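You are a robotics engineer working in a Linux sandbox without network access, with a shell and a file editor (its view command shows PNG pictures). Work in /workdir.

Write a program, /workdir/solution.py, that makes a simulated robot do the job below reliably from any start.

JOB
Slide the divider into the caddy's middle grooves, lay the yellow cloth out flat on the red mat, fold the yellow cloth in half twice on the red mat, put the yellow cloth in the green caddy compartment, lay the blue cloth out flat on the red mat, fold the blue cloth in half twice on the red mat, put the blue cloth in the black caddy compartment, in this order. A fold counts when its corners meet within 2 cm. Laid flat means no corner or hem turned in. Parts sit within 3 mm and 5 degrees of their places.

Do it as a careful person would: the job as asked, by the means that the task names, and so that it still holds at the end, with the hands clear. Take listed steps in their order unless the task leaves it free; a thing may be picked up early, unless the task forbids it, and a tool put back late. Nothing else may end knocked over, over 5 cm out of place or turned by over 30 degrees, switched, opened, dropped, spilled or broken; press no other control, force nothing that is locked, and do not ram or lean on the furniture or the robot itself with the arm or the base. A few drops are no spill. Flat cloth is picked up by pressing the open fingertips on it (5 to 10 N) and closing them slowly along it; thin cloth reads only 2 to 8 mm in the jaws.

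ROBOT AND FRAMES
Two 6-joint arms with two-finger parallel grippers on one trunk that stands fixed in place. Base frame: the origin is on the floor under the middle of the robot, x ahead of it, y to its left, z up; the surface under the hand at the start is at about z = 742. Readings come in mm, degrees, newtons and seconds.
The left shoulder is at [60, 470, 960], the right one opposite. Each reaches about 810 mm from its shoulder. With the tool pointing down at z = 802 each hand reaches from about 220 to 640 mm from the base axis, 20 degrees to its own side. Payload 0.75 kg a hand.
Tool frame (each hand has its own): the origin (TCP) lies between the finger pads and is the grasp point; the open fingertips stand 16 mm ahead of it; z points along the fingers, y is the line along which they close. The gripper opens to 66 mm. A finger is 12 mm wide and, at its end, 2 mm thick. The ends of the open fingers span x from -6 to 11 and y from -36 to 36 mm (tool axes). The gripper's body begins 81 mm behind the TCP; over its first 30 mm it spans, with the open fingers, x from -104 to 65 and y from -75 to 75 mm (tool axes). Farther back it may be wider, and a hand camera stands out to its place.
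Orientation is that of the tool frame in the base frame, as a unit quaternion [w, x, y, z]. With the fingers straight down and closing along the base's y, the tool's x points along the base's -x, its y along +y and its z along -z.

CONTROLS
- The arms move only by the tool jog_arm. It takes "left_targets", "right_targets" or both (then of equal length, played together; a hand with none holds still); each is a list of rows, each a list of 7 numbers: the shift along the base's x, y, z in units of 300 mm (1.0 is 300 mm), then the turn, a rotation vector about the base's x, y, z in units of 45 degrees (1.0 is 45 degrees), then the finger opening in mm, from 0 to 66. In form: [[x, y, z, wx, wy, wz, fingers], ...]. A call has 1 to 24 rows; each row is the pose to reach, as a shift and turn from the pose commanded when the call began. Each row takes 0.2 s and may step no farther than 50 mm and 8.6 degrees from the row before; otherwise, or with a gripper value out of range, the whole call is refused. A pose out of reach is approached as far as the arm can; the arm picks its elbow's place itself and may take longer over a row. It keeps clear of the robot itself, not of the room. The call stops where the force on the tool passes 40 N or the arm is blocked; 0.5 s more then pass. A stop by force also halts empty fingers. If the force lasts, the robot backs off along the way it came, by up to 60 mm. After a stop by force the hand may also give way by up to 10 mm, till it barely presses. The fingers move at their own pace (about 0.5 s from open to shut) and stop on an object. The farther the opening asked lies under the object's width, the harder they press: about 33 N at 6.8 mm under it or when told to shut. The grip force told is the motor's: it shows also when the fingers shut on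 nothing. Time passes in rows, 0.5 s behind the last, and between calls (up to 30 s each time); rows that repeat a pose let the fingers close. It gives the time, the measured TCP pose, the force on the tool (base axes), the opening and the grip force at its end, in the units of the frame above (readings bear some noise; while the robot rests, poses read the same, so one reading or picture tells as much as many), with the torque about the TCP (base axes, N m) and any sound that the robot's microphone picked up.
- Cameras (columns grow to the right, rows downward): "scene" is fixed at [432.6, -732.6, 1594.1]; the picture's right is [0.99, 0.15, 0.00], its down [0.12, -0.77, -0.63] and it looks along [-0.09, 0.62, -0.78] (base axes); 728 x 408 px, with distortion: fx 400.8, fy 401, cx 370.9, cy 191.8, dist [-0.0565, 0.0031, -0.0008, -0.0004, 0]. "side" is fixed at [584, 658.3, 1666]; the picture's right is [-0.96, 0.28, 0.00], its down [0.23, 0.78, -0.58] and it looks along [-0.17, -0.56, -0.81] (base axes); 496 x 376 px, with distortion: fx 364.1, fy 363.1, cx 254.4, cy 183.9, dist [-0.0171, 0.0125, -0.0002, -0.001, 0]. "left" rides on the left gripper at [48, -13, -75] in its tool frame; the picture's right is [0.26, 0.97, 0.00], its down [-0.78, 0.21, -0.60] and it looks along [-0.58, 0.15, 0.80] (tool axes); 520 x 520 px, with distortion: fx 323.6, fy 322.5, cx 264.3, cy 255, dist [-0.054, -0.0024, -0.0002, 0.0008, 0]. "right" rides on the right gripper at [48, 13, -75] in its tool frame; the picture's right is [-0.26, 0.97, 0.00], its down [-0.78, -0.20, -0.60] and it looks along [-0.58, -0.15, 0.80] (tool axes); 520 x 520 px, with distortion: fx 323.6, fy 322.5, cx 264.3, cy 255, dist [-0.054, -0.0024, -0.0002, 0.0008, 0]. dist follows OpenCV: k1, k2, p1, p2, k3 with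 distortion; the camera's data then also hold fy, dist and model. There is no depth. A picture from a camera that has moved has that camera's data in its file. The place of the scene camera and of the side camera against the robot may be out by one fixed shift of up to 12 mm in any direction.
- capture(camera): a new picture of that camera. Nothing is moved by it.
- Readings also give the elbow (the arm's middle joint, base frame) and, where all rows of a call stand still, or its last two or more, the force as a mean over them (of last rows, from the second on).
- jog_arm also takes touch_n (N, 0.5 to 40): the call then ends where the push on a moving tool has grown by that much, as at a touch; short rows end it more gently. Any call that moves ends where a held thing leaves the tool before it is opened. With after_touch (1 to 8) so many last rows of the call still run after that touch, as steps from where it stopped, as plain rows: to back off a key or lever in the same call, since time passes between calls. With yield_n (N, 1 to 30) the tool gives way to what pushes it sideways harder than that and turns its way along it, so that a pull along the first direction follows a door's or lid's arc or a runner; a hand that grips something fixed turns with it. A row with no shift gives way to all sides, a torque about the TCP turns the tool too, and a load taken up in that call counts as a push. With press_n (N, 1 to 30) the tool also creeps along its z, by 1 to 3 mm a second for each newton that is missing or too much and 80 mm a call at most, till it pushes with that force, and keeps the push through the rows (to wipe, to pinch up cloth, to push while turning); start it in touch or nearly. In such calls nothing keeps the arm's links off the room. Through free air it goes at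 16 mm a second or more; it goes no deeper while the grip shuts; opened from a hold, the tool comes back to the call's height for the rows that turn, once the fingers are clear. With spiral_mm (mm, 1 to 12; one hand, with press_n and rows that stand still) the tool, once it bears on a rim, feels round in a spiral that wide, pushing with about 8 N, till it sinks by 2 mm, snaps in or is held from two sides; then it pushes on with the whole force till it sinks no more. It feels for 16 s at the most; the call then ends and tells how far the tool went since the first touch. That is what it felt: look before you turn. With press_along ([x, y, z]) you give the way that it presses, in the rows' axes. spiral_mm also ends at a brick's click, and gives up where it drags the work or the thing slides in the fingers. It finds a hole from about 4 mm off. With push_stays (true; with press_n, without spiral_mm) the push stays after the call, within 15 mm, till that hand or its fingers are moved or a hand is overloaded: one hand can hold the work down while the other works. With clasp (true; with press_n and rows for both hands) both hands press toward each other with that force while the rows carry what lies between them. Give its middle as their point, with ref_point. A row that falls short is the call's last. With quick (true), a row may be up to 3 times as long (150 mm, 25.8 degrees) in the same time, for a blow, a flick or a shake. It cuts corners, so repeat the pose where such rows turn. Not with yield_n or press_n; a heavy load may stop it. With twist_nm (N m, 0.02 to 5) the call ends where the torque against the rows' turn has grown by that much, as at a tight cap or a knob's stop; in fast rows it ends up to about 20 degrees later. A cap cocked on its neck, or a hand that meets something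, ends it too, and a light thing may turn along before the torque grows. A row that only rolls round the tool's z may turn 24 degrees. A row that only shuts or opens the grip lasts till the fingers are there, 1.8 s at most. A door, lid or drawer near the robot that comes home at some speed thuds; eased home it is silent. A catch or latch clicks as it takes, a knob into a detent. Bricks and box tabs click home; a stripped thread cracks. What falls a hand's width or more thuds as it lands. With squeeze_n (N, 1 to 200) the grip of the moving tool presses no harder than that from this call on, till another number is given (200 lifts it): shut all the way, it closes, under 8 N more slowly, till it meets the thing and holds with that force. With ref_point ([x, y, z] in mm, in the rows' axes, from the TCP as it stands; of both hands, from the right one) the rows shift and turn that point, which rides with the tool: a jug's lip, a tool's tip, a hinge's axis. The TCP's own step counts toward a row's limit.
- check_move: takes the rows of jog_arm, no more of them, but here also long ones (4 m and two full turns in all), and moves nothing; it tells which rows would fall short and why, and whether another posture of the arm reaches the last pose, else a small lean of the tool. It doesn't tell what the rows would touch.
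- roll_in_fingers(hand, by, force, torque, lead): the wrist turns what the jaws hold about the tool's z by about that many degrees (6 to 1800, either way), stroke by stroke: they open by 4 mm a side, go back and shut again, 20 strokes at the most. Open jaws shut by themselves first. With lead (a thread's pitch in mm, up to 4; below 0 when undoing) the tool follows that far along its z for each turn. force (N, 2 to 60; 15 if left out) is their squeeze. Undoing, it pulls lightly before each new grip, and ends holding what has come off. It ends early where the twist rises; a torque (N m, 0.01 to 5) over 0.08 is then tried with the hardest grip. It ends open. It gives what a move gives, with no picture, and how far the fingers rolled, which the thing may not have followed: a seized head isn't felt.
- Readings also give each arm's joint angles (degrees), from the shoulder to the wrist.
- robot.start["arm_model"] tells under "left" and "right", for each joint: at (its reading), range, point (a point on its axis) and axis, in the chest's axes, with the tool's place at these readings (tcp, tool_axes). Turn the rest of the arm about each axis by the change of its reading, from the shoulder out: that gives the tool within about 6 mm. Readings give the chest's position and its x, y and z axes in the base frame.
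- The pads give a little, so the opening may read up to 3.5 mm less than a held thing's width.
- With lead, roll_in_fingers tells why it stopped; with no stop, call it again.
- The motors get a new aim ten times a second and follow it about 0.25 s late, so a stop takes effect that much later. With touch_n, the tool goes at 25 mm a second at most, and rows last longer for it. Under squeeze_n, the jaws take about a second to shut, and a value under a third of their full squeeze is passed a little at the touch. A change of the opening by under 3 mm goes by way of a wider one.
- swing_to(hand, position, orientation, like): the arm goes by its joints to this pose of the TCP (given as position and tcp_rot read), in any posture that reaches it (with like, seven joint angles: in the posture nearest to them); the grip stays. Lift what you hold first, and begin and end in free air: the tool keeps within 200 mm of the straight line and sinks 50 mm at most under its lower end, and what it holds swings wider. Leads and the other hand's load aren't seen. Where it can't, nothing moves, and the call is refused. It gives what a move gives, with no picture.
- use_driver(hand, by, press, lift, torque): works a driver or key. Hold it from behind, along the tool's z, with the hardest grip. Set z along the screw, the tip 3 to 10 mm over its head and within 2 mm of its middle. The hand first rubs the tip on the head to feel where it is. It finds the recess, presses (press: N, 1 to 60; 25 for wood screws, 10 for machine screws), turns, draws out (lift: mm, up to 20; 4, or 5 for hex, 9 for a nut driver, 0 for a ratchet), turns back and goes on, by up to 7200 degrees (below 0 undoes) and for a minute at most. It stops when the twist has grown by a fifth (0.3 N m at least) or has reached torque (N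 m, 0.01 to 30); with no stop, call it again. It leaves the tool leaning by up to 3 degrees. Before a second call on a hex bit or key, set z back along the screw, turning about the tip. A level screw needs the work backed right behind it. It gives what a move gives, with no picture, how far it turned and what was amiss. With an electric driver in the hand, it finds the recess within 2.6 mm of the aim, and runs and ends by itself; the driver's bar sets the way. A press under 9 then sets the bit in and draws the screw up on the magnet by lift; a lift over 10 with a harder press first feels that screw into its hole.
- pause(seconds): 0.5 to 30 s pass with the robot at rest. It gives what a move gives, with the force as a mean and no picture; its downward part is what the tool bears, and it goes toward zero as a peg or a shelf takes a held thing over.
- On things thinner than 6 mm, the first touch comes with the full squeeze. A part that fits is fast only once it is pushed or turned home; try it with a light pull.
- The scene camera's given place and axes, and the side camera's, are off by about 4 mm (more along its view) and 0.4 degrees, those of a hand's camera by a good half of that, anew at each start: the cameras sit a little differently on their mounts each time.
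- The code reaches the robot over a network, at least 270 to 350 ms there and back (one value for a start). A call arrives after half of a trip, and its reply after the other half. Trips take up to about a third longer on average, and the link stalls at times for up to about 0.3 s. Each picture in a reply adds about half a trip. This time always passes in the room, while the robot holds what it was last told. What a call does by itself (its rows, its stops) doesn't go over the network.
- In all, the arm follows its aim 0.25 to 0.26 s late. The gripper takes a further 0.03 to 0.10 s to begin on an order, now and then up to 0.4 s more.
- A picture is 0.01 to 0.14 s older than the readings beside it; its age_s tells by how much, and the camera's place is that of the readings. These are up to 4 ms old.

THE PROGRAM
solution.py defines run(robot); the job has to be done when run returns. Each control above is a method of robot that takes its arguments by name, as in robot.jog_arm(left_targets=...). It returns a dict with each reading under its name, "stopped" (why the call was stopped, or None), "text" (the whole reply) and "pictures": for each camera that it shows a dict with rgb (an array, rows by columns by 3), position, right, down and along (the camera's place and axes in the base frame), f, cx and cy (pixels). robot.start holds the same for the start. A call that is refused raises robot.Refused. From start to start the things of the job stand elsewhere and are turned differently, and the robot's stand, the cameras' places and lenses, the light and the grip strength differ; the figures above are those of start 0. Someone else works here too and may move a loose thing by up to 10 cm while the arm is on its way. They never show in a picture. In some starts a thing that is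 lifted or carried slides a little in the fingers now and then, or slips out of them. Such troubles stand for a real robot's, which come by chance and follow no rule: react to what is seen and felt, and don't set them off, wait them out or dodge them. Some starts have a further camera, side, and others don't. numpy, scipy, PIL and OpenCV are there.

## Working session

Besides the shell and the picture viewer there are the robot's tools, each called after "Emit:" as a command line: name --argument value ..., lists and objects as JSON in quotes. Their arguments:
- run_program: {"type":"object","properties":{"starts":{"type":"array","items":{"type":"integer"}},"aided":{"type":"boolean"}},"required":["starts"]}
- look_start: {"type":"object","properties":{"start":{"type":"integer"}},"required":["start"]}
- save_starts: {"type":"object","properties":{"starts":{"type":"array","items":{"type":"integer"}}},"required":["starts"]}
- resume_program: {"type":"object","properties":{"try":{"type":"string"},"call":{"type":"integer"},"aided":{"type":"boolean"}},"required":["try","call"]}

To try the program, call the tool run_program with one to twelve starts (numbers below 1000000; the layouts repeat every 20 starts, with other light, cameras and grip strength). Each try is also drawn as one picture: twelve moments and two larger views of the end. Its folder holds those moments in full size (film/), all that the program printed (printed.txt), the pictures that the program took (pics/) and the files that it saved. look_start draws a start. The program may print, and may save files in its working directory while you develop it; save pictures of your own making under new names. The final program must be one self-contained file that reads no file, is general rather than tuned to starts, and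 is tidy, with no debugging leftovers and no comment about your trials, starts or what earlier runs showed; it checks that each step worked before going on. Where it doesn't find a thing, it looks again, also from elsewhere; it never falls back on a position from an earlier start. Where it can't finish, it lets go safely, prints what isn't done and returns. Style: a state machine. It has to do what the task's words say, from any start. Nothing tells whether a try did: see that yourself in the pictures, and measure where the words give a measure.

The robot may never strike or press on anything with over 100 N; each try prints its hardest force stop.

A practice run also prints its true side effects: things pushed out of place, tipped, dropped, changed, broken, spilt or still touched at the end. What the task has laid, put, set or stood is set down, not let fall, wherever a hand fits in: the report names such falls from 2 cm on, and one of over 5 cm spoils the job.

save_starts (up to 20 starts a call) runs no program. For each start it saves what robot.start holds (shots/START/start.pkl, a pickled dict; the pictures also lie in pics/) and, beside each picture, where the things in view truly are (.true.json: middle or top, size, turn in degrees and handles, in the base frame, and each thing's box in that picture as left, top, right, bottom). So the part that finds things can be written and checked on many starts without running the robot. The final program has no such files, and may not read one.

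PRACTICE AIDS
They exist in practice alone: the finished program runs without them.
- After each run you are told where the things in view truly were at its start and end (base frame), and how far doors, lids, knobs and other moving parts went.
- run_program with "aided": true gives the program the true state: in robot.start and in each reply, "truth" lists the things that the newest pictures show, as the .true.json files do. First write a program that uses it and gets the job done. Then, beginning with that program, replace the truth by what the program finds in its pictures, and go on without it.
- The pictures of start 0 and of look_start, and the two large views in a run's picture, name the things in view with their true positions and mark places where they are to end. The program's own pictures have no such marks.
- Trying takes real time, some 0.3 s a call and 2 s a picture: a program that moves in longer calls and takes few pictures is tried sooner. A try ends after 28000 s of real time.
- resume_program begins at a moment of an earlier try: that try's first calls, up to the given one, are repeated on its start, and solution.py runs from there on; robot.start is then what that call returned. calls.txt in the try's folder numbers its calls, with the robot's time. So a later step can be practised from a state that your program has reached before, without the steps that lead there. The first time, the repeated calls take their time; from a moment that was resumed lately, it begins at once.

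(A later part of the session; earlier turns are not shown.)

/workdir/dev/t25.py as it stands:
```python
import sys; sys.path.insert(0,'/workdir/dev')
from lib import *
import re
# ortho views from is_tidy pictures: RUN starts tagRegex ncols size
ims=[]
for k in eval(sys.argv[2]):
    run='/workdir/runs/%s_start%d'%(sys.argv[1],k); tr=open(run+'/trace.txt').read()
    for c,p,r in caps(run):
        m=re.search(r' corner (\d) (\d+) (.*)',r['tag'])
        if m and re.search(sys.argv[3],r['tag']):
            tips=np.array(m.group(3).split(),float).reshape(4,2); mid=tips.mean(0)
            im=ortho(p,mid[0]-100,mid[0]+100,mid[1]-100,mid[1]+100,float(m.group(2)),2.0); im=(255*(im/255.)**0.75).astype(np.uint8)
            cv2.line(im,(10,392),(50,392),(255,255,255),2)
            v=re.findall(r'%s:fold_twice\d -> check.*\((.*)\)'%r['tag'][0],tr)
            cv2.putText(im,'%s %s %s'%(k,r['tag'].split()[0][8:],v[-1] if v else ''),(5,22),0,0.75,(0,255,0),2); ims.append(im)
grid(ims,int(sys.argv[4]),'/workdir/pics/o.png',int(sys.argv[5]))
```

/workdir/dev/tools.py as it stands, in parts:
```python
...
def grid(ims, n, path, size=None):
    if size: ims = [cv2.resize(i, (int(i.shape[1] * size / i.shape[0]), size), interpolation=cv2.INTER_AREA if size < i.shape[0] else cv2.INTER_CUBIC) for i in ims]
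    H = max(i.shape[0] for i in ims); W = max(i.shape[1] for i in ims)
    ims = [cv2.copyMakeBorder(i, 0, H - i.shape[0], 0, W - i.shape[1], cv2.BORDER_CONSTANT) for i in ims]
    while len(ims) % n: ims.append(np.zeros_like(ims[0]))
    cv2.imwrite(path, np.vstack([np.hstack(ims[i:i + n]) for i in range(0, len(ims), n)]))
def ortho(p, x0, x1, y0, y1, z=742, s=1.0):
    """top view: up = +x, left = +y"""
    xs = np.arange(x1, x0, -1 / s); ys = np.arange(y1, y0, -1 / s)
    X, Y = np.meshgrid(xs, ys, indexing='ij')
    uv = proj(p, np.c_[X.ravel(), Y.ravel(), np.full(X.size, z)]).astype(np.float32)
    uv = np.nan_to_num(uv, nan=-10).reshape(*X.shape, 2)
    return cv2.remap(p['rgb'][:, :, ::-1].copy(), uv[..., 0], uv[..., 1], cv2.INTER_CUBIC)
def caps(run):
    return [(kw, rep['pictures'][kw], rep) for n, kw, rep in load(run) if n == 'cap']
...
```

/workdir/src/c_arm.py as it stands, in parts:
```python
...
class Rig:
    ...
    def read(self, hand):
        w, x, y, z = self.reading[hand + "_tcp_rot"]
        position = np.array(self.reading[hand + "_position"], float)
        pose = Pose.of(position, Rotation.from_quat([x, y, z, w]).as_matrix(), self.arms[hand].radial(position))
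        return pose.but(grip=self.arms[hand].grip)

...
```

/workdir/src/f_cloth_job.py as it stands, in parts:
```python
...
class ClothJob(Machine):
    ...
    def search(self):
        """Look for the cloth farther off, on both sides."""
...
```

View /workdir/pics/o.png

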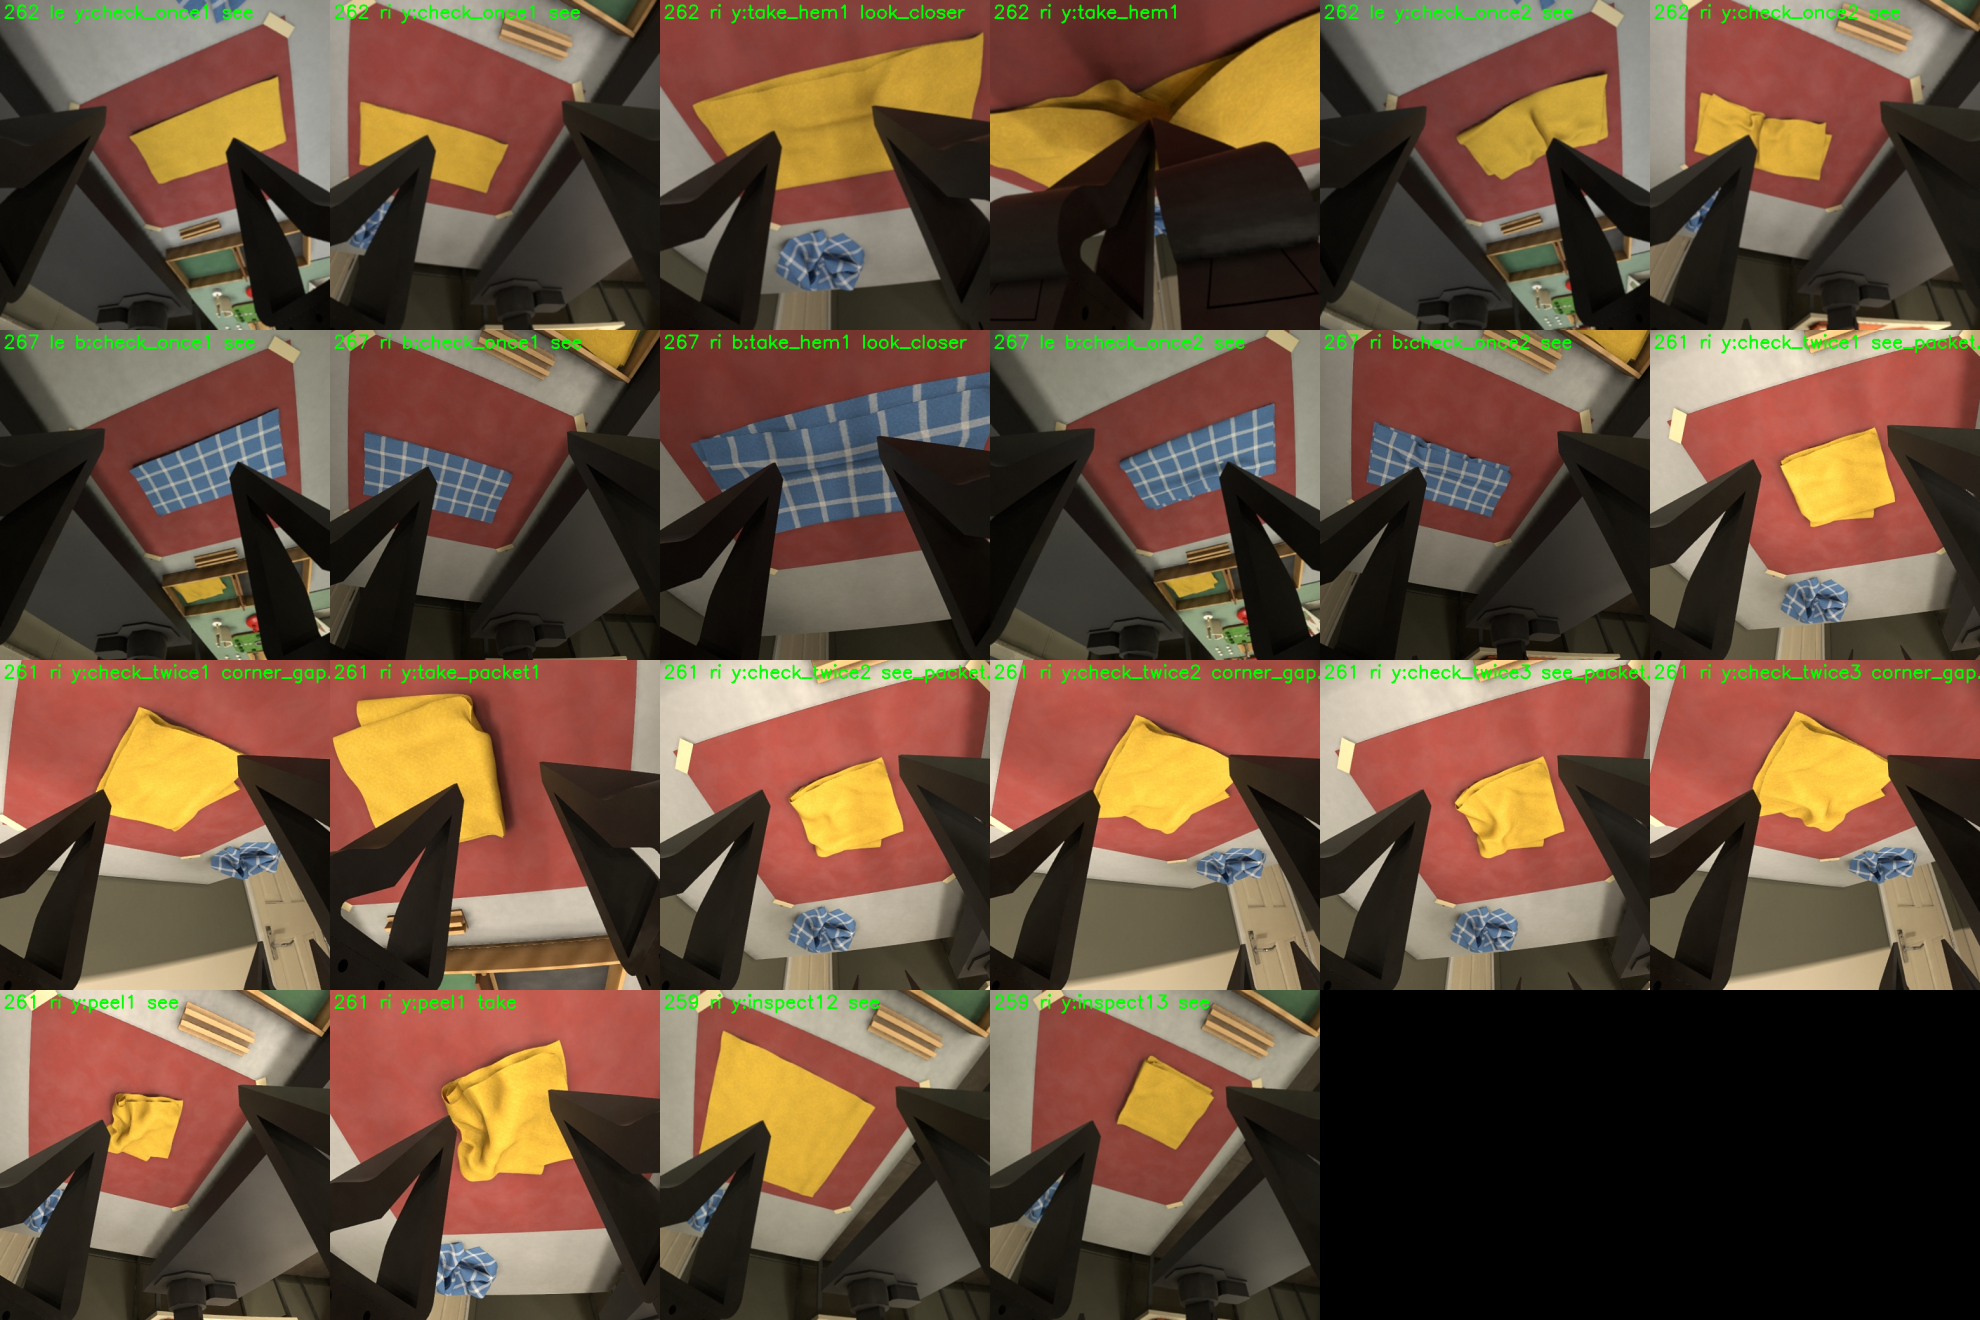

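```bash
cd /workdir/runs; grep -n "FINGERTIP =" ../src/*.py; for k in 259 261 262 265; do echo "--- $k"; grep -E "PINCH y:(take_any|take_tail|take_neighbour|peel)|== y:take_tail" 033_start$k/trace.txt | sed -E 's/real=[0-9]+//; s/, \[.*//' | cut -c1-90 | tr '\n' ';'; echo; done; echo; grep -h "PINCH .:take_hem" 03[123]_start*/trace.txt | sed -E "s/PINCH //; s/\[\('right', //" | tr '\n' ' ' | cut -c1-4000
```

```text
../src/a_geometry.py:17:FINGERTIP = np.array([2.0, 0.0, 16.0])
--- 259
PINCH y:take_any1 True [('left', 1.7, 22.3;PINCH y:take_tail1 True [('right', 1.8, 17.9;== y:take_tail1 -> take_neighbour t=178   (0.8, -0.1, 291);PINCH y:take_neighbour1 True [('left', 1.9, 21.9;PINCH y:take_any2 True [('right', 2.6, 22.4;== y:take_tail2 -> draw_out t=597   None;== y:take_tail3 -> inspect t=633   None;PINCH y:take_any3 True [('right', 3.1, 21.6;== y:take_tail4 -> draw_out t=692   (1.0, 0.8, 197);== y:take_tail5 -> draw_out t=719   (4.7, 0.0, 257);== y:take_tail6 -> inspect t=754   (3.0, 0.8, 193);PINCH y:take_any4 True [('right', 1.8, 22.0;== y:take_tail7 -> draw_out t=814   (4.3, 0.4, 153);== y:take_tail8 -> inspect t=848   (2.5, 0.1, 190);PINCH y:take_any5 True [('right', 2.8, 22.2;== y:take_tail9 -> draw_out t=902   None;== y:take_tail10 -> inspect t=937   None;PINCH y:take_any6 True [('right', 1.8, 21.6;== y:take_tail11 -> draw_out t=999   (2.3, -0.3, 159);== y:take_tail12 -> inspect t=1034   None;PINCH y:take_any7 True [('right', 1.7, 21.8;== y:take_tail13 -> give_up t=1078   ;
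--- 261
PINCH y:take_any1 True [('left', 2.1, 32.1;PINCH y:take_tail1 True [('right', 1.9, 25.8;== y:take_tail1 -> draw_out t=192   (1.2, -0.1, 262);== y:take_tail2 -> draw_out t=217   (3.0, -0.3, 246);PINCH y:take_tail3 True [('left', 2.8, 30.4;== y:take_tail3 -> take_neighbour t=278   (1.2, -0.1, 323);PINCH y:take_neighbour1 True [('right', 1.9, 33.0;PINCH y:take_any2 True [('right', 2.1, 33.1;PINCH y:take_tail4 True [('left', 2.1, 32.7;== y:take_tail4 -> take_neighbour t=391   (1.4, -0.2, 320);PINCH y:take_neighbour2 True [('right', 1.7, 27.7;PINCH y:peel1 True [('right', 4.0, 32.8;== y:take_tail5 -> draw_out t=795   None;== y:take_tail6 -> inspect t=828   None;PINCH y:take_any3 True [('right', 2.4, 32.9;== y:take_tail7 -> draw_out t=882   None;== y:take_tail8 -> inspect t=921   None;PINCH y:take_any4 True [('right', 2.9, 29.0;== y:take_tail9 -> draw_out t=982   (1.8, 0.7, 164);PINCH y:take_tail10 True [('left', 2.6, 33.1;== y:take_tail10 -> draw_out t=1043   (2.0, -0.2, 228);
--- 262
PINCH y:take_any1 True [('left', 1.9, 28.2;PINCH y:take_tail1 True [('right', 1.7, 27.6;== y:take_tail1 -> take_neighbour t=153   (1.4, -0.2, 305);PINCH y:take_neighbour1 True [('left', 1.8, 28.0;PINCH y:take_any2 True [('left', 2.0, 18.3;== y:take_tail2 -> draw_out t=436   (1.3, 0.1, 290);PINCH y:take_tail3 True [('right', 1.8, 27.8;== y:take_tail3 -> take_neighbour t=492   (6.1, 0.2, 351);PINCH y:take_neighbour2 True [('left', 1.5, 28.1;PINCH y:take_any3 True [('left', 2.0, 16.1;PINCH y:take_tail4 True [('right', 1.9, 27.8;== y:take_tail4 -> take_neighbour t=620   (4.0, 0.1, 347);PINCH y:take_neighbour3 False [('left', 0.0, 7.4;PINCH y:take_neighbour3 True [('left', 2.2, 21.2;PINCH y:take_any5 True [('right', 2.0, 15.1;== y:take_tail5 -> draw_out t=806   (2.0, 0.1, 200);== y:take_tail6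 -> draw_out t=833   (2.6, -0.2, 253);== y:take_tail7 -> inspect t=872   (4.4, 0.0, 209);PINCH y:take_any6 True [('right', 2.0, 26.9;== y:take_tail8 -> draw_out t=930   None;== y:take_tail9 -> inspect t=969   (3.2, 0.3, 207);
--- 265
PINCH y:take_any1 True [('left', 8.7, 32.8;PINCH y:take_tail1 True [('right', 1.8, 20.6;== y:take_tail1 -> take_neighbour t=158   (0.7, -0.1, 322);PINCH y:take_neighbour1 True [('left', 1.4, 32.5;PINCH y:take_any2 True [('left', 1.8, 24.7;PINCH y:take_tail2 True [('right', 2.0, 28.6;== y:take_tail2 -> take_neighbour t=262   (1.0, -0.1, 332);PINCH y:take_neighbour2 True [('left', 2.0, 33.5;PINCH y:take_any3 True [('right', 2.5, 33.0;== y:take_tail3 -> draw_out t=436   (2.5, -0.1, 218);== y:take_tail4 -> inspect t=469   (2.3, -0.1, 224);PINCH y:take_any4 True [('right', 1.3, 23.5;== y:take_tail5 -> draw_out t=517   (1.5, -0.2, 276);PINCH y:take_tail6 True [('left', 2.1, 32.9;== y:take_tail6 -> draw_out t=578   (1.2, -0.1, 289);== y:take_tail7 -> draw_out t=602   (1.8, -0.2, 259);PINCH y:take_tail8 True [('right', 1.5, 33.2;== y:take_tail8 -> draw_out t=663   (1.8, -0.3, 264);PINCH y:take_tail9 True [('left', 2.3, 29.9;== y:take_tail9 -> take_neighbour t=720   (1.1, -0.2, 277);PINCH y:take_neighbour3 True [('right', 1.8, 29.2;PINCH y:take_any5 True [('right', 1.7, 33.1;PINCH y:take_tail10 True [('left', 1.9, 33.5;== y:take_tail10 -> take_neighbour t=833   (2.1, -0.2, 367);PINCH y:take_neighbour4 True [('right', 1.9, 33.0;

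y:take_hem1 True 1.3, 31.8, [3.3, 0.8, -0.2])] b:take_hem1 True 1.6, 31.7, [0.0, 3.1, -0.1])] y:take_hem1 True 1.2, 29.5, [3.8, 0.3, -0.7])] y:take_hem2 True 1.7, 29.6, [2.1, 1.8, -0.3])] y:take_hem1 True 1.5, 32.5, [0.1, 4.0, -0.1])] y:take_hem1 True 1.5, 33.1, [2.6, 2.5, 0.0])] b:take_hem1 True 1.5, 33.1, [1.0, 0.7, 0.2])] y:take_hem1 True 1.5, 29.6, [-0.4, 2.4, -1.0])] b:take_hem1 True 1.1, 30.1, [2.3, 3.6, -0.8])] y:take_hem1 False 0.2, 25.8, [2.1, 5.8, -0.0])] y:take_hem1 False 0.2, 4.8, [7.9, 5.0, -1.0])] y:take_hem1 False 0.0, 22.8, [-8.7, 0.8, -1.2])] y:take_hem2 True 1.6, 32.8, [0.7, 2.1, 0.2])] b:take_hem1 True 1.7, 24.2, [-0.4, 3.0, 0.1])] y:take_hem1 True 1.5, 23.8, [2.5, 1.9, -0.3])] b:take_hem1 True 1.7, 23.6, [1.2, 2.2, 0.0])] y:take_hem1 True 0.9, 27.6, [7.5, -0.7, -1.0])] y:take_hem2 True 1.8, 20.0, [1.1, 2.3, -0.5])] y:take_hem1 True 1.4, 32.8, [2.0, 2.5, -0.3])] b:take_hem1 True 1.4, 31.1, [0.4, 1.4, -0.6])] y:take_hem1 True 1.5, 33.1, [1.0, 1.4, -0.5])] b:take_hem1 True 1.3, 20.6, [0.5, 2.4, -0.5])] y:take_hem1 True 1.6, 33.6, [2.4, 0.9, -0.8])] y:take_hem1 True 1.3, 32.7, [2.2, 0.2, -0.7])] y:take_hem1 True 1.4, 32.9, [1.7, 2.4, -0.5])] y:take_hem1 True 1.4, 32.7, [2.7, 1.7, -0.3])] y:take_hem1 True 1.3, 32.8, [0.3, 2.7, -0.4])] b:take_hem1 True 1.7, 25.1, [4.1, 3.9, 0.3])] b:take_hem1 True 1.4, 27.8, [-1.3, 3.2, 0.3])] b:take_hem1 True 1.6, 25.2, [2.3, 2.4, -0.2])] b:take_hem2 True 2.0, 26.0, [-0.5, 4.2, -0.3])] y:take_hem1 True 1.8, 23.9, [0.6, 2.1, -0.3])] y:take_hem1 True 1.4, 22.9, [1.2, 1.0, 0.1])] y:take_hem1 True 1.2, 32.8, [0.1, 2.2, -1.1])] y:take_hem2 True 1.5, 26.2, [-0.4, 1.1, -0.9])] y:take_hem1 True 1.7, 22.1, [7.5, 0.2, -0.1])] y:take_hem1 False 0.0, 19.1, [1.2, -0.2, -1.1])] y:take_hem1 True 1.4, 33.4, [4.2, 6.9, -0.2])] b:take_hem1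 True 1.6, 32.6, [0.4, 2.5, -0.1])] y:take_hem1 True 1.6, 33.2, [4.0, 1.6, -0.8])] y:take_hem1 False 0.1, 21.5, [8.7, 2.2, 0.1])] y:take_hem1 False 0.5, 4.1, [6.5, 1.1, -0.9])] y:take_hem1 True 1.1, 28.4, [9.0, 3.2, 0.3])] y:take_hem1 True 1.5, 23.0, [-0.3, 1.3, -1.4])] b:take_hem1 True 1.4, 24.0, [1.2, 2.7, -1.0])] y:take_hem1 True 1.6, 31.2, [1.0, 0.7, 0.2])] b:take_hem1 True 1.5, 30.7, [0.8, 1.2, -0.1])] y:take_hem1 True 1.7, 21.6, [2.2, 3.3, -0.3])] y:take_hem1 True 1.7, 26.9, [3.2, 3.6, -0.9])] b:take_hem1 True 1.4, 24.9, [0.9, 0.5, -0.8])] y:take_hem1 True 1.8, 20.2, [3.1, 0.5, -0.6])] b:take_hem1 False 0.0, 15.6, [7.0, -3.6, -0.5])] b:take_hem1 False 0.1, 10.7, [8.2, 1.6, -0.4])] b:take_hem1 False 0.3, 16.1, [-1.6, 8.8, -0.3])] y:take_hem1 True 1.4, 28.4, [3.9, 1.8, -0.3])] b:take_hem1 True 1.4, 29.4, [4.5, 3.2, -0.2])] 
```

```bash
cd /workdir/dev; rm -f ../pics/o.png; python t25.py 033 "range(258,270)" "twice1 |stowed" 8 245
```

```text
(no output)
```

View /workdir/pics/o.png

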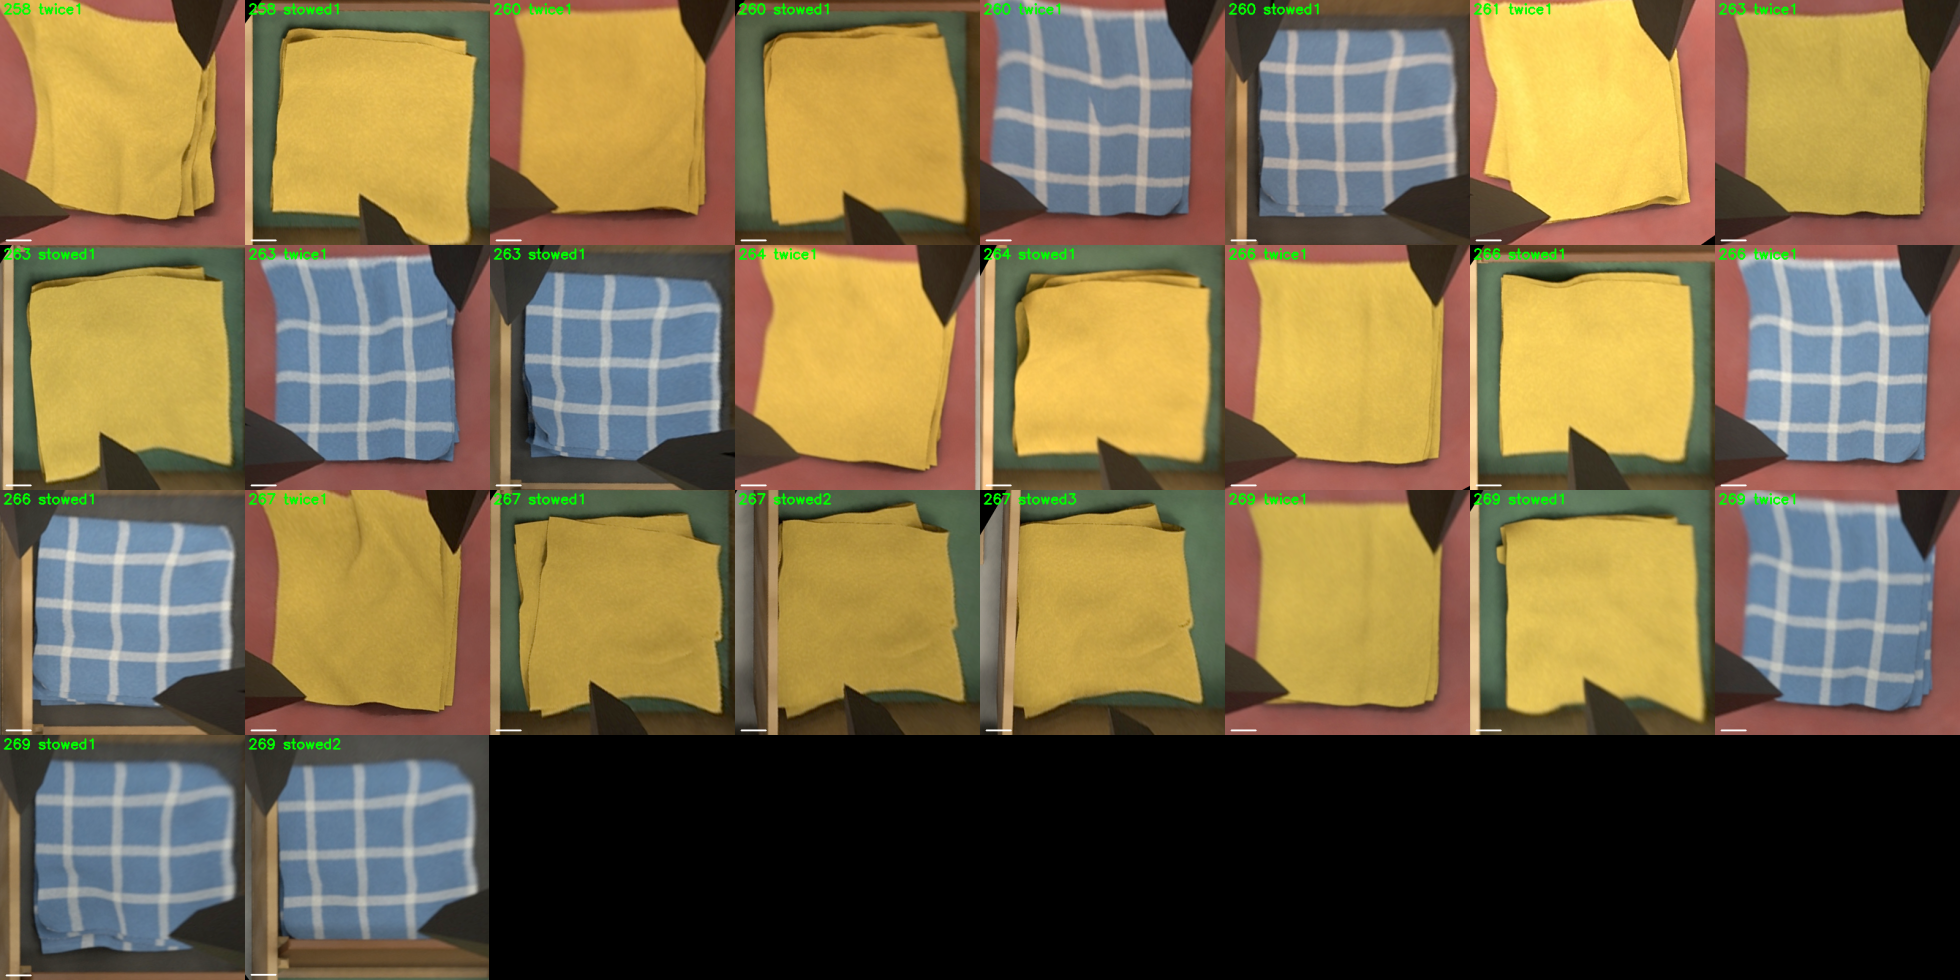

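```bash
cd /workdir/runs; for k in 259 264 267 266; do echo -n "$k: "; grep -E "== .:inspect.* (comb|turn_out|fold_once)" 033_start$k/trace.txt | sed -E 's/== (.):inspect([0-9]+) -> ([a-z_]+) .* (m[0-9]+) r[0-9]+(@.)?/\1\2:\4\5>\3/' | tr -d '\n'; echo; done; cd ../dev; sed -n 1,60p lib.py; cat t25.py; sed -n '/^class Quad/,/^class Folded/p' ../src/d1_cloth_sight.py
```

```text
259: y4:m11@3>comb y5:m12@3>comb y6:m13@3>turn_out y7:m13@3>comb y8:m13@3>turn_out y9:m13@3>comb y10:m13@3>turn_out y11:m12@3>comb y12:m12@3>fold_once 
264: y4:m13@3>comb y5:m13@3>comb y6:m15@3>turn_out y7:m14@3>comb y8:m13@3>turn_out y9:m13@3>comb y10:m13@3>turn_out y11:m13@3>comb y12:m13@3>comb y13:m13@3>comb y14:m13@3>fold_once b5:m11@2>comb b11:m6@2>fold_once 
267: y5:m5@2>fold_once b4:m11@2>comb b5:m4@0>fold_once b9:m13@3>comb b10:m13@3>comb b11:m13@3>comb b12:m13@3>turn_out b13:m14@3>comb b14:m14@3>turn_out b15:m12@3>comb b16:m12@3>turn_out b17:m13@3>comb b18:m13@3>comb b19:m13@3>turn_out b20:m13@3>fold_once 
266: y5:m13@1>comb y6:m13@1>comb y7:m13@1>turn_out y8:m5@2>fold_once b4:m14@0>comb b5:m12@0>comb b6:m12@0>turn_out b7:m9@2>comb b8:m3@2>fold_once 
import glob
for _f in sorted(glob.glob('/workdir/src/*.py')):
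    exec(compile(open(_f).read(), _f, 'exec'))
from tools import *
def qmat(q): return Rotation.from_quat([q[1], q[2], q[3], q[0]]).as_matrix()
def truth_of(i):
    d = {}
    for f in glob.glob(f'/workdir/shots/{i % 20}/pics/*.true.json'):
        for t in json.load(open(f))['things']: d[t['name']] = t
    return d
np.set_printoptions(suppress=True, precision=2, linewidth=170)
def view_of(p): return View(p, p.get('cast'))
def fix_casts(run):
    first = {}; out = caps(run)
    for k, p, r in out: p['cast'] = first.setdefault(k, p.get('cast'))
    return out
def draw_chart(ch, views, scale=0.6, marks=()):
    local = np.stack(np.meshgrid(*map(np.arange, ch.LOW, ch.HIGH), indexing="ij"), axis=-1)
    pts = np.concatenate([ch.mat.world(local), np.full((*local.shape[:2], 1), 743.5)], axis=-1)
    acc = np.zeros((*pts.shape[:2], 3)); W = np.zeros(pts.shape[:2]) + 1e-12
    for v in views:
        px = v.project(pts.reshape(-1, 3)).astype(np.float32).reshape(*pts.shape[:2], 2)
        im = cv2.remap(v.rgb, px, None, cv2.INTER_CUBIC); c = v.colours_at(pts)
        good = (c.is_mat() | c.is_table() | c.is_blue() | (c.blue < -0.5) & (c.bright > 35) | (c.bright > 90))
        w = (v.sharpness_at(pts) * (0.02 * (c.bright > 0) + cv2.GaussianBlur(morph(good, cv2.MORPH_CLOSE, 4).astype(np.float32), (0, 0), 2))) ** 4
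        acc += w[..., None] * im; W += w
    im = np.clip(acc / W[..., None] * 1.15, 0, 255).astype(np.uint8)[::-1, ::-1, ::-1].copy()
    def P(xy):
        c = ch.HIGH - 1 - ch.mat.local(xy); return (int(c[1]), int(c[0]))
    if ch.area > 500:
        o, free = ch.outline()
        for p, f in zip(o[::4], free[::4]): cv2.circle(im, P(p), 1, (0, 255, 0) if f else (255, 0, 255), -1)
        for c in ch.corners():
            cv2.circle(im, P(c.tip), 6, (255, 255, 255), 1); cv2.putText(im, '%.0f/%.1f' % (c.angle, c.doubt), P(c.tip - 12 * c.inward), 0, 0.55, (255, 255, 255), 2)
    for m in marks: cv2.drawMarker(im, P(m), (255, 255, 0), 0, 14, 2)
    return cv2.resize(im, None, fx=scale, fy=scale, interpolation=cv2.INTER_AREA)
def mat_of(run):
    return Frame(**{k: v for k, v in pickle.load(open(sorted(glob.glob(run + '/cp_*.pkl'))[0], 'rb'))['mat'].items() if k != 'axes'})
def hand_view(p, r, hand):
    v = view_of(p); rd = r['reading']; raw = View(dict(p, **p['raw']))
    R = v.axes.T @ raw.axes; pos = v.position + R @ (np.array(rd[hand + '_position']) - raw.position); M = R @ qmat(rd[hand + '_tcp_rot'])
    for part in FINGER_PARTS + [0, rd[hand + '_opening'] / 2 - 1, 0]:
        for side in (1, -1): v.blank_out(pos + part * [1, side, 1] @ M.T)
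    return v
def any_view(k, p, r): return hand_view(p, r, k) if k in HANDS else view_of(p)
import sys; sys.path.insert(0,'/workdir/dev')
from lib import *
import re
# ortho views from is_tidy pictures: RUN starts tagRegex ncols size
ims=[]
for k in eval(sys.argv[2]):
    run='/workdir/runs/%s_start%d'%(sys.argv[1],k); tr=open(run+'/trace.txt').read()
    for c,p,r in caps(run):
        m=re.search(r' corner (\d) (\d+) (.*)',r['tag'])
        if m and re.search(sys.argv[3],r['tag']):
            tips=np.array(m.group(3).split(),float).reshape(4,2); mid=tips.mean(0)
            im=ortho(p,mid[0]-100,mid[0]+100,mid[1]-100,mid[1]+100,float(m.group(2)),2.0); im=(255*(im/255.)**0.75).astype(np.uint8)
            cv2.line(im,(10,392),(50,392),(255,255,255),2)
            v=re.findall(r'%s:fold_twice\d -> check.*\((.*)\)'%r['tag'][0],tr)
            cv2.putText(im,'%s %s %s'%(k,r['tag'].split()[0][8:],v[-1] if v else ''),(5,22),0,0.75,(0,255,0),2); ims.append(im)
grid(ims,int(sys.argv[4]),'/workdir/pics/o.png',int(sys.argv[5]))
class Quad:
    """The four-sided figure nearest to a cloth's outline; side k runs anticlockwise from corner k."""

    def __init__(self, chart):
        points, free = chart.outline()
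        box = cv2.boxPoints(cv2.minAreaRect(points.astype(np.float32))).astype(float)
        if cv2.contourArea(box.astype(np.float32), oriented=True) < 0:
            box = box[::-1]
        lines = [self.side_near(points, start, end) for start, end in zip(box, np.roll(box, -1, axis=0))]
        corners = np.array([meeting(*lines[k - 1], *lines[k]) for k in range(4)])
        self.corners = np.roll(corners, -int(np.argmin(corners[:, 0] + np.roll(corners[:, 0], -1))), axis=0)
        self.edges = np.roll(self.corners, -1, axis=0) - self.corners
        self.sides = np.linalg.norm(self.edges, axis=1)
        self.middles = self.corners + self.edges / 2
        self.missing = np.linalg.norm(points - self.corners[:, None], axis=2).min(axis=1)
        depths = [(points - corner) @ left_of(unit(edge)) for corner, edge in zip(self.corners, self.edges)]
        self.ragged = float(np.abs(np.min(depths, axis=0)).max())
        between = np.linalg.norm(points - self.corners[:, None], axis=2).min(axis=0) > 35
        self.wavy = float(np.abs(np.min(depths, axis=0))[between].max(initial=0))
        self.free = float(free.mean())

    @staticmethod
    def side_near(points, start, end):
        way = unit(end - start)
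        share, depth = (points - start) @ way / length(end - start), (points - start) @ left_of(way)
        near = (np.abs(share - 0.5) < 0.42) & (depth < min(0.4 * depth.max(), 0.4 * length(end - start)))
        return fit_line(points[near])[:2] if near.sum() > 10 else (start, way)


class Folded:
```

```bash
cd /workdir/dev; rm -f ../pics/o.png; cat > t29.py <<'E'
from lib import *
import re
ims=[]
for k,col,ns,ci in ((259,'y',(2,3,4,6,7,12),3),(264,'y',(2,3,4,6,7,14),3),(267,'b',(6,7,8,9,13,20),3)):
    run='/workdir/runs/033_start%d'%k; tr=open(run+'/trace.txt').read()
    cs=caps(run)
    for n in ns:
        m=re.search(r'corners (\[\[.*?\]\]) free.*\n== %s:inspect%d '%(col,n),tr); c=np.array(eval(m.group(1)))[ci]
        p=[p for cam,p,r in cs if cam=='left' and r['tag'].startswith('%s:inspect%d '%(col,n))][0]
        im=ortho(p,c[0]-35,c[0]+65,c[1]-65,c[1]+35,744,4.0); im=(255*(im/255.)**0.75).astype(np.uint8)
        cv2.putText(im,'%d I%d'%(k,n),(5,22),0,0.8,(0,255,0),2); ims.append(im)
    for cam,p,r in [x for x in cs if x[2]['tag'].startswith('%s:turn_out'%col)][:2]:
        im=ortho(p,c[0]-35,c[0]+65,c[1]-65,c[1]+35,744,4.0); im=(255*(im/255.)**0.75).astype(np.uint8)
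        cv2.putText(im,'%d %s'%(k,r['tag']),(5,22),0,0.8,(0,255,0),2); ims.append(im)
    print(c)
grid(ims,8,'/workdir/pics/o.png',245)
E
python t29.py; grep -E "y:(turn_out1|comb1) " ../runs/033_start259/trace.txt | cut -c1-200;  grep -E "y:(turn_out1) " ../runs/033_start264/trace.txt | cut -c1-200
```

```text
[639. 196.]
[660. 221.]
[601. 166.]
#136 y:comb1 touch_down t=260.3 n14   | l tip[522.  116.2 779.9] aim[525.4 111.5 772.8] yaw-47 lean[ 9. -6.] F[-7.  4.  1.] o2.7 g0
#137 y:comb1 touch_down t=262.7 n8   | l tip[555.4 140.4 757. ] aim[558.7 141.6 757.8] yaw-48 lean[ 9. -9.] F[-11.   7.   1.] o2.7 g0
#138 y:comb1 touch_down t=264.6 n5   | l tip[578.3 160.4 749.6] aim[578.8 159.7 748.8] yaw-48 lean[  9. -10.] F[-13.   6.   2.] o2.7 g0
#139 y:comb1 touch_down t=266.1 n3   | l tip[589.9 165.3 745. ] aim[592.1 171.7 742.8] yaw-48 lean[  9. -10.] F[-14.   7.   4.] o3.1 g1
#140 y:comb1  t=269.3 n12   | l tip[592.3 164.2 745.1] aim[589.9 165.3 745. ] yaw-48 lean[  9. -10.] F[-12.   5.  10.] o3.0 g1
#141 y:comb1 lift_off t=270.5 n2   | l tip[589.9 172.8 787. ] aim[592.3 164.4 814.9] yaw-48 lean[ 7. -9.] F[-1. -1. -4.] o2.8 g0
== y:comb1 -> inspect t=270 real=800  (3, [6.0, 8.0, 1.0, 11.0])
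#154 y:turn_out1 sweep.touch_down t=298.5 n13   | l tip[599.6 175.7 789. ] aim[603.  166.8 780.9] yaw-60 lean[12. -4.] F[-14.   7.   1.] o2.7 g0
#155 y:turn_out1 sweep.touch_down t=300.4 n5   | l tip[595.2 166.8 762.9] aim[595.3 164.9 761.8] yaw-60 lean[10. -5.] F[-11.   7.   3.] o2.7 g0
#156 y:turn_out1 sweep.touch_down t=302.1 n4   | l tip[591.3 162.  747.8] aim[587.5 162.8 742.8] yaw-60 lean[11. -6.] F[ 4. -2.  2.] o2.7 g0
#157 y:turn_out1 sweep t=304.8 n9   | l tip[582.5 152.1 744.8] aim[568.  139.5 747.8] yaw-59 lean[13. -6.] F[14. -4.  6.] o1.1 g0
#158 y:turn_out1 sweep.lift_off t=306.0 n2   | l tip[558.7 140.9 785.5] aim[582.5 152.4 814.6] yaw-60 lean[ 9. -5.] F[-1.  0. -4.] o2.8 g0
#159 y:turn_out1 see t=307.3 n2   | l tip[562.9 192.8 861.1] aim[554.7 196.2 850.8] yaw-60 lean[11. -6.] F[11. -6. -1.] o66.4 g0
#161 y:turn_out1 sweep.touch_down t=309.9 n5   | l tip[592.3 159.  795.7] aim[593.8 160.4 780.8] yaw-60 lean[14. -7.] F[ 2. -1.  2.] o3.5 g0
#162 y:turn_out1 sweep.touch_down t=311.7 n5   | l tip[587.8 160.8 761. ] aim[585.9 158.5 761.8] yaw-60 lean[13. -7.] F[ 2. -1.  3.] o3.5 g0
#163 y:turn_out1 sweep.touch_down t=313.2 n3   | l tip[580.5 158.2 745.2] aim[578.1 156.6 742.8] yaw-60 lean[13. -7.] F[ 4. -1.  7.] o3.4 g0
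#164 y:turn_out1 sweep t=317.1 n15   | l tip[605.2 174.2 745.2] aim[615.4 188.8 745.2] yaw-61 lean[13. -7.] F[-7.  1.  7.] o2.5 g2
#165 y:turn_out1 sweep.lift_off t=318.3 n2   | l tip[603.9 186.5 787.9] aim[605.3 174.5 815. ] yaw-60 lean[11. -5.] F[-1.  0. -3.] o1.9 g0
== y:turn_out1 -> inspect t=318 real=887  (3, [5.0, 8.0, 2.0, 13.0])
#156 y:turn_out1 sweep.touch_down t=304.9 n13   | l tip[610.6 187.7 788.7] aim[612.8 179.9 780.6] yaw-60 lean[ 9. -2.] F[-4.  3.  3.] o2.9 g0
#157 y:turn_out1 sweep.touch_down t=306.9 n5   | l tip[603.7 180.9 758.5] aim[605.  177.5 761.7] yaw-59 lean[ 6. -3.] F[-12.   8.   2.] o2.9 g0
#158 y:turn_out1 sweep.touch_down t=308.6 n3   | l tip[601.7 173.8 745.9] aim[597.3 175.3 742.7] yaw-60 lean[ 6. -4.] F[-1.  1.  6.] o2.8 g0
#159 y:turn_out1 sweep t=311.2 n9   | l tip[592.7 161.7 745.6] aim[579.5 151.  745.9] yaw-59 lean[ 8. -3.] F[10. -3.  6.] o1.8 g0
#160 y:turn_out1 sweep.lift_off t=312.5 n2   | l tip[572.8 150.8 789.7] aim[592.7 162.2 815.3] yaw-60 lean[ 5. -2.] F[ 0. -2. -3.] o2.6 g0
#161 y:turn_out1 see t=313.9 n2   | l tip[577.5 198.7 863.5] aim[572.6 203.6 854.3] yaw-60 lean[ 7. -4.] F[10. -6. -0.] o65.7 g0
#163 y:turn_out1 sweep.touch_down t=316.4 n5   | l tip[608.  175.6 794.4] aim[605.9 172.  780.7] yaw-60 lean[10. -5.] F[ 1. -0.  3.] o3.6 g0
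#164 y:turn_out1 sweep.touch_down t=318.3 n5   | l tip[597.5 170.1 760.9] aim[598.2 169.9 761.7] yaw-60 lean[ 9. -4.] F[-4.  3.  2.] o3.6 g0
#165 y:turn_out1 sweep.touch_down t=320.2 n3   | l tip[593.2 167.9 745.6] aim[590.4 167.8 742.7] yaw-60 lean[10. -4.] F[ 2. -1.  8.] o1.7 g0
#166 y:turn_out1 sweep t=324.1 n15   | l tip[615.  186.6 746.1] aim[625.8 201.4 745.7] yaw-61 lean[ 9. -5.] F[-7.  1.  6.] o2.5 g2
#167 y:turn_out1 sweep.lift_off t=325.4 n2   | l tip[613.8 197.8 788.7] aim[615.  187.1 815.9] yaw-60 lean[ 7. -3.] F[ 1. -1. -3.] o2.1 g0
== y:turn_out1 -> inspect t=325 real=962  (3, [6.0, 1.0, 4.0, 15.0])
```

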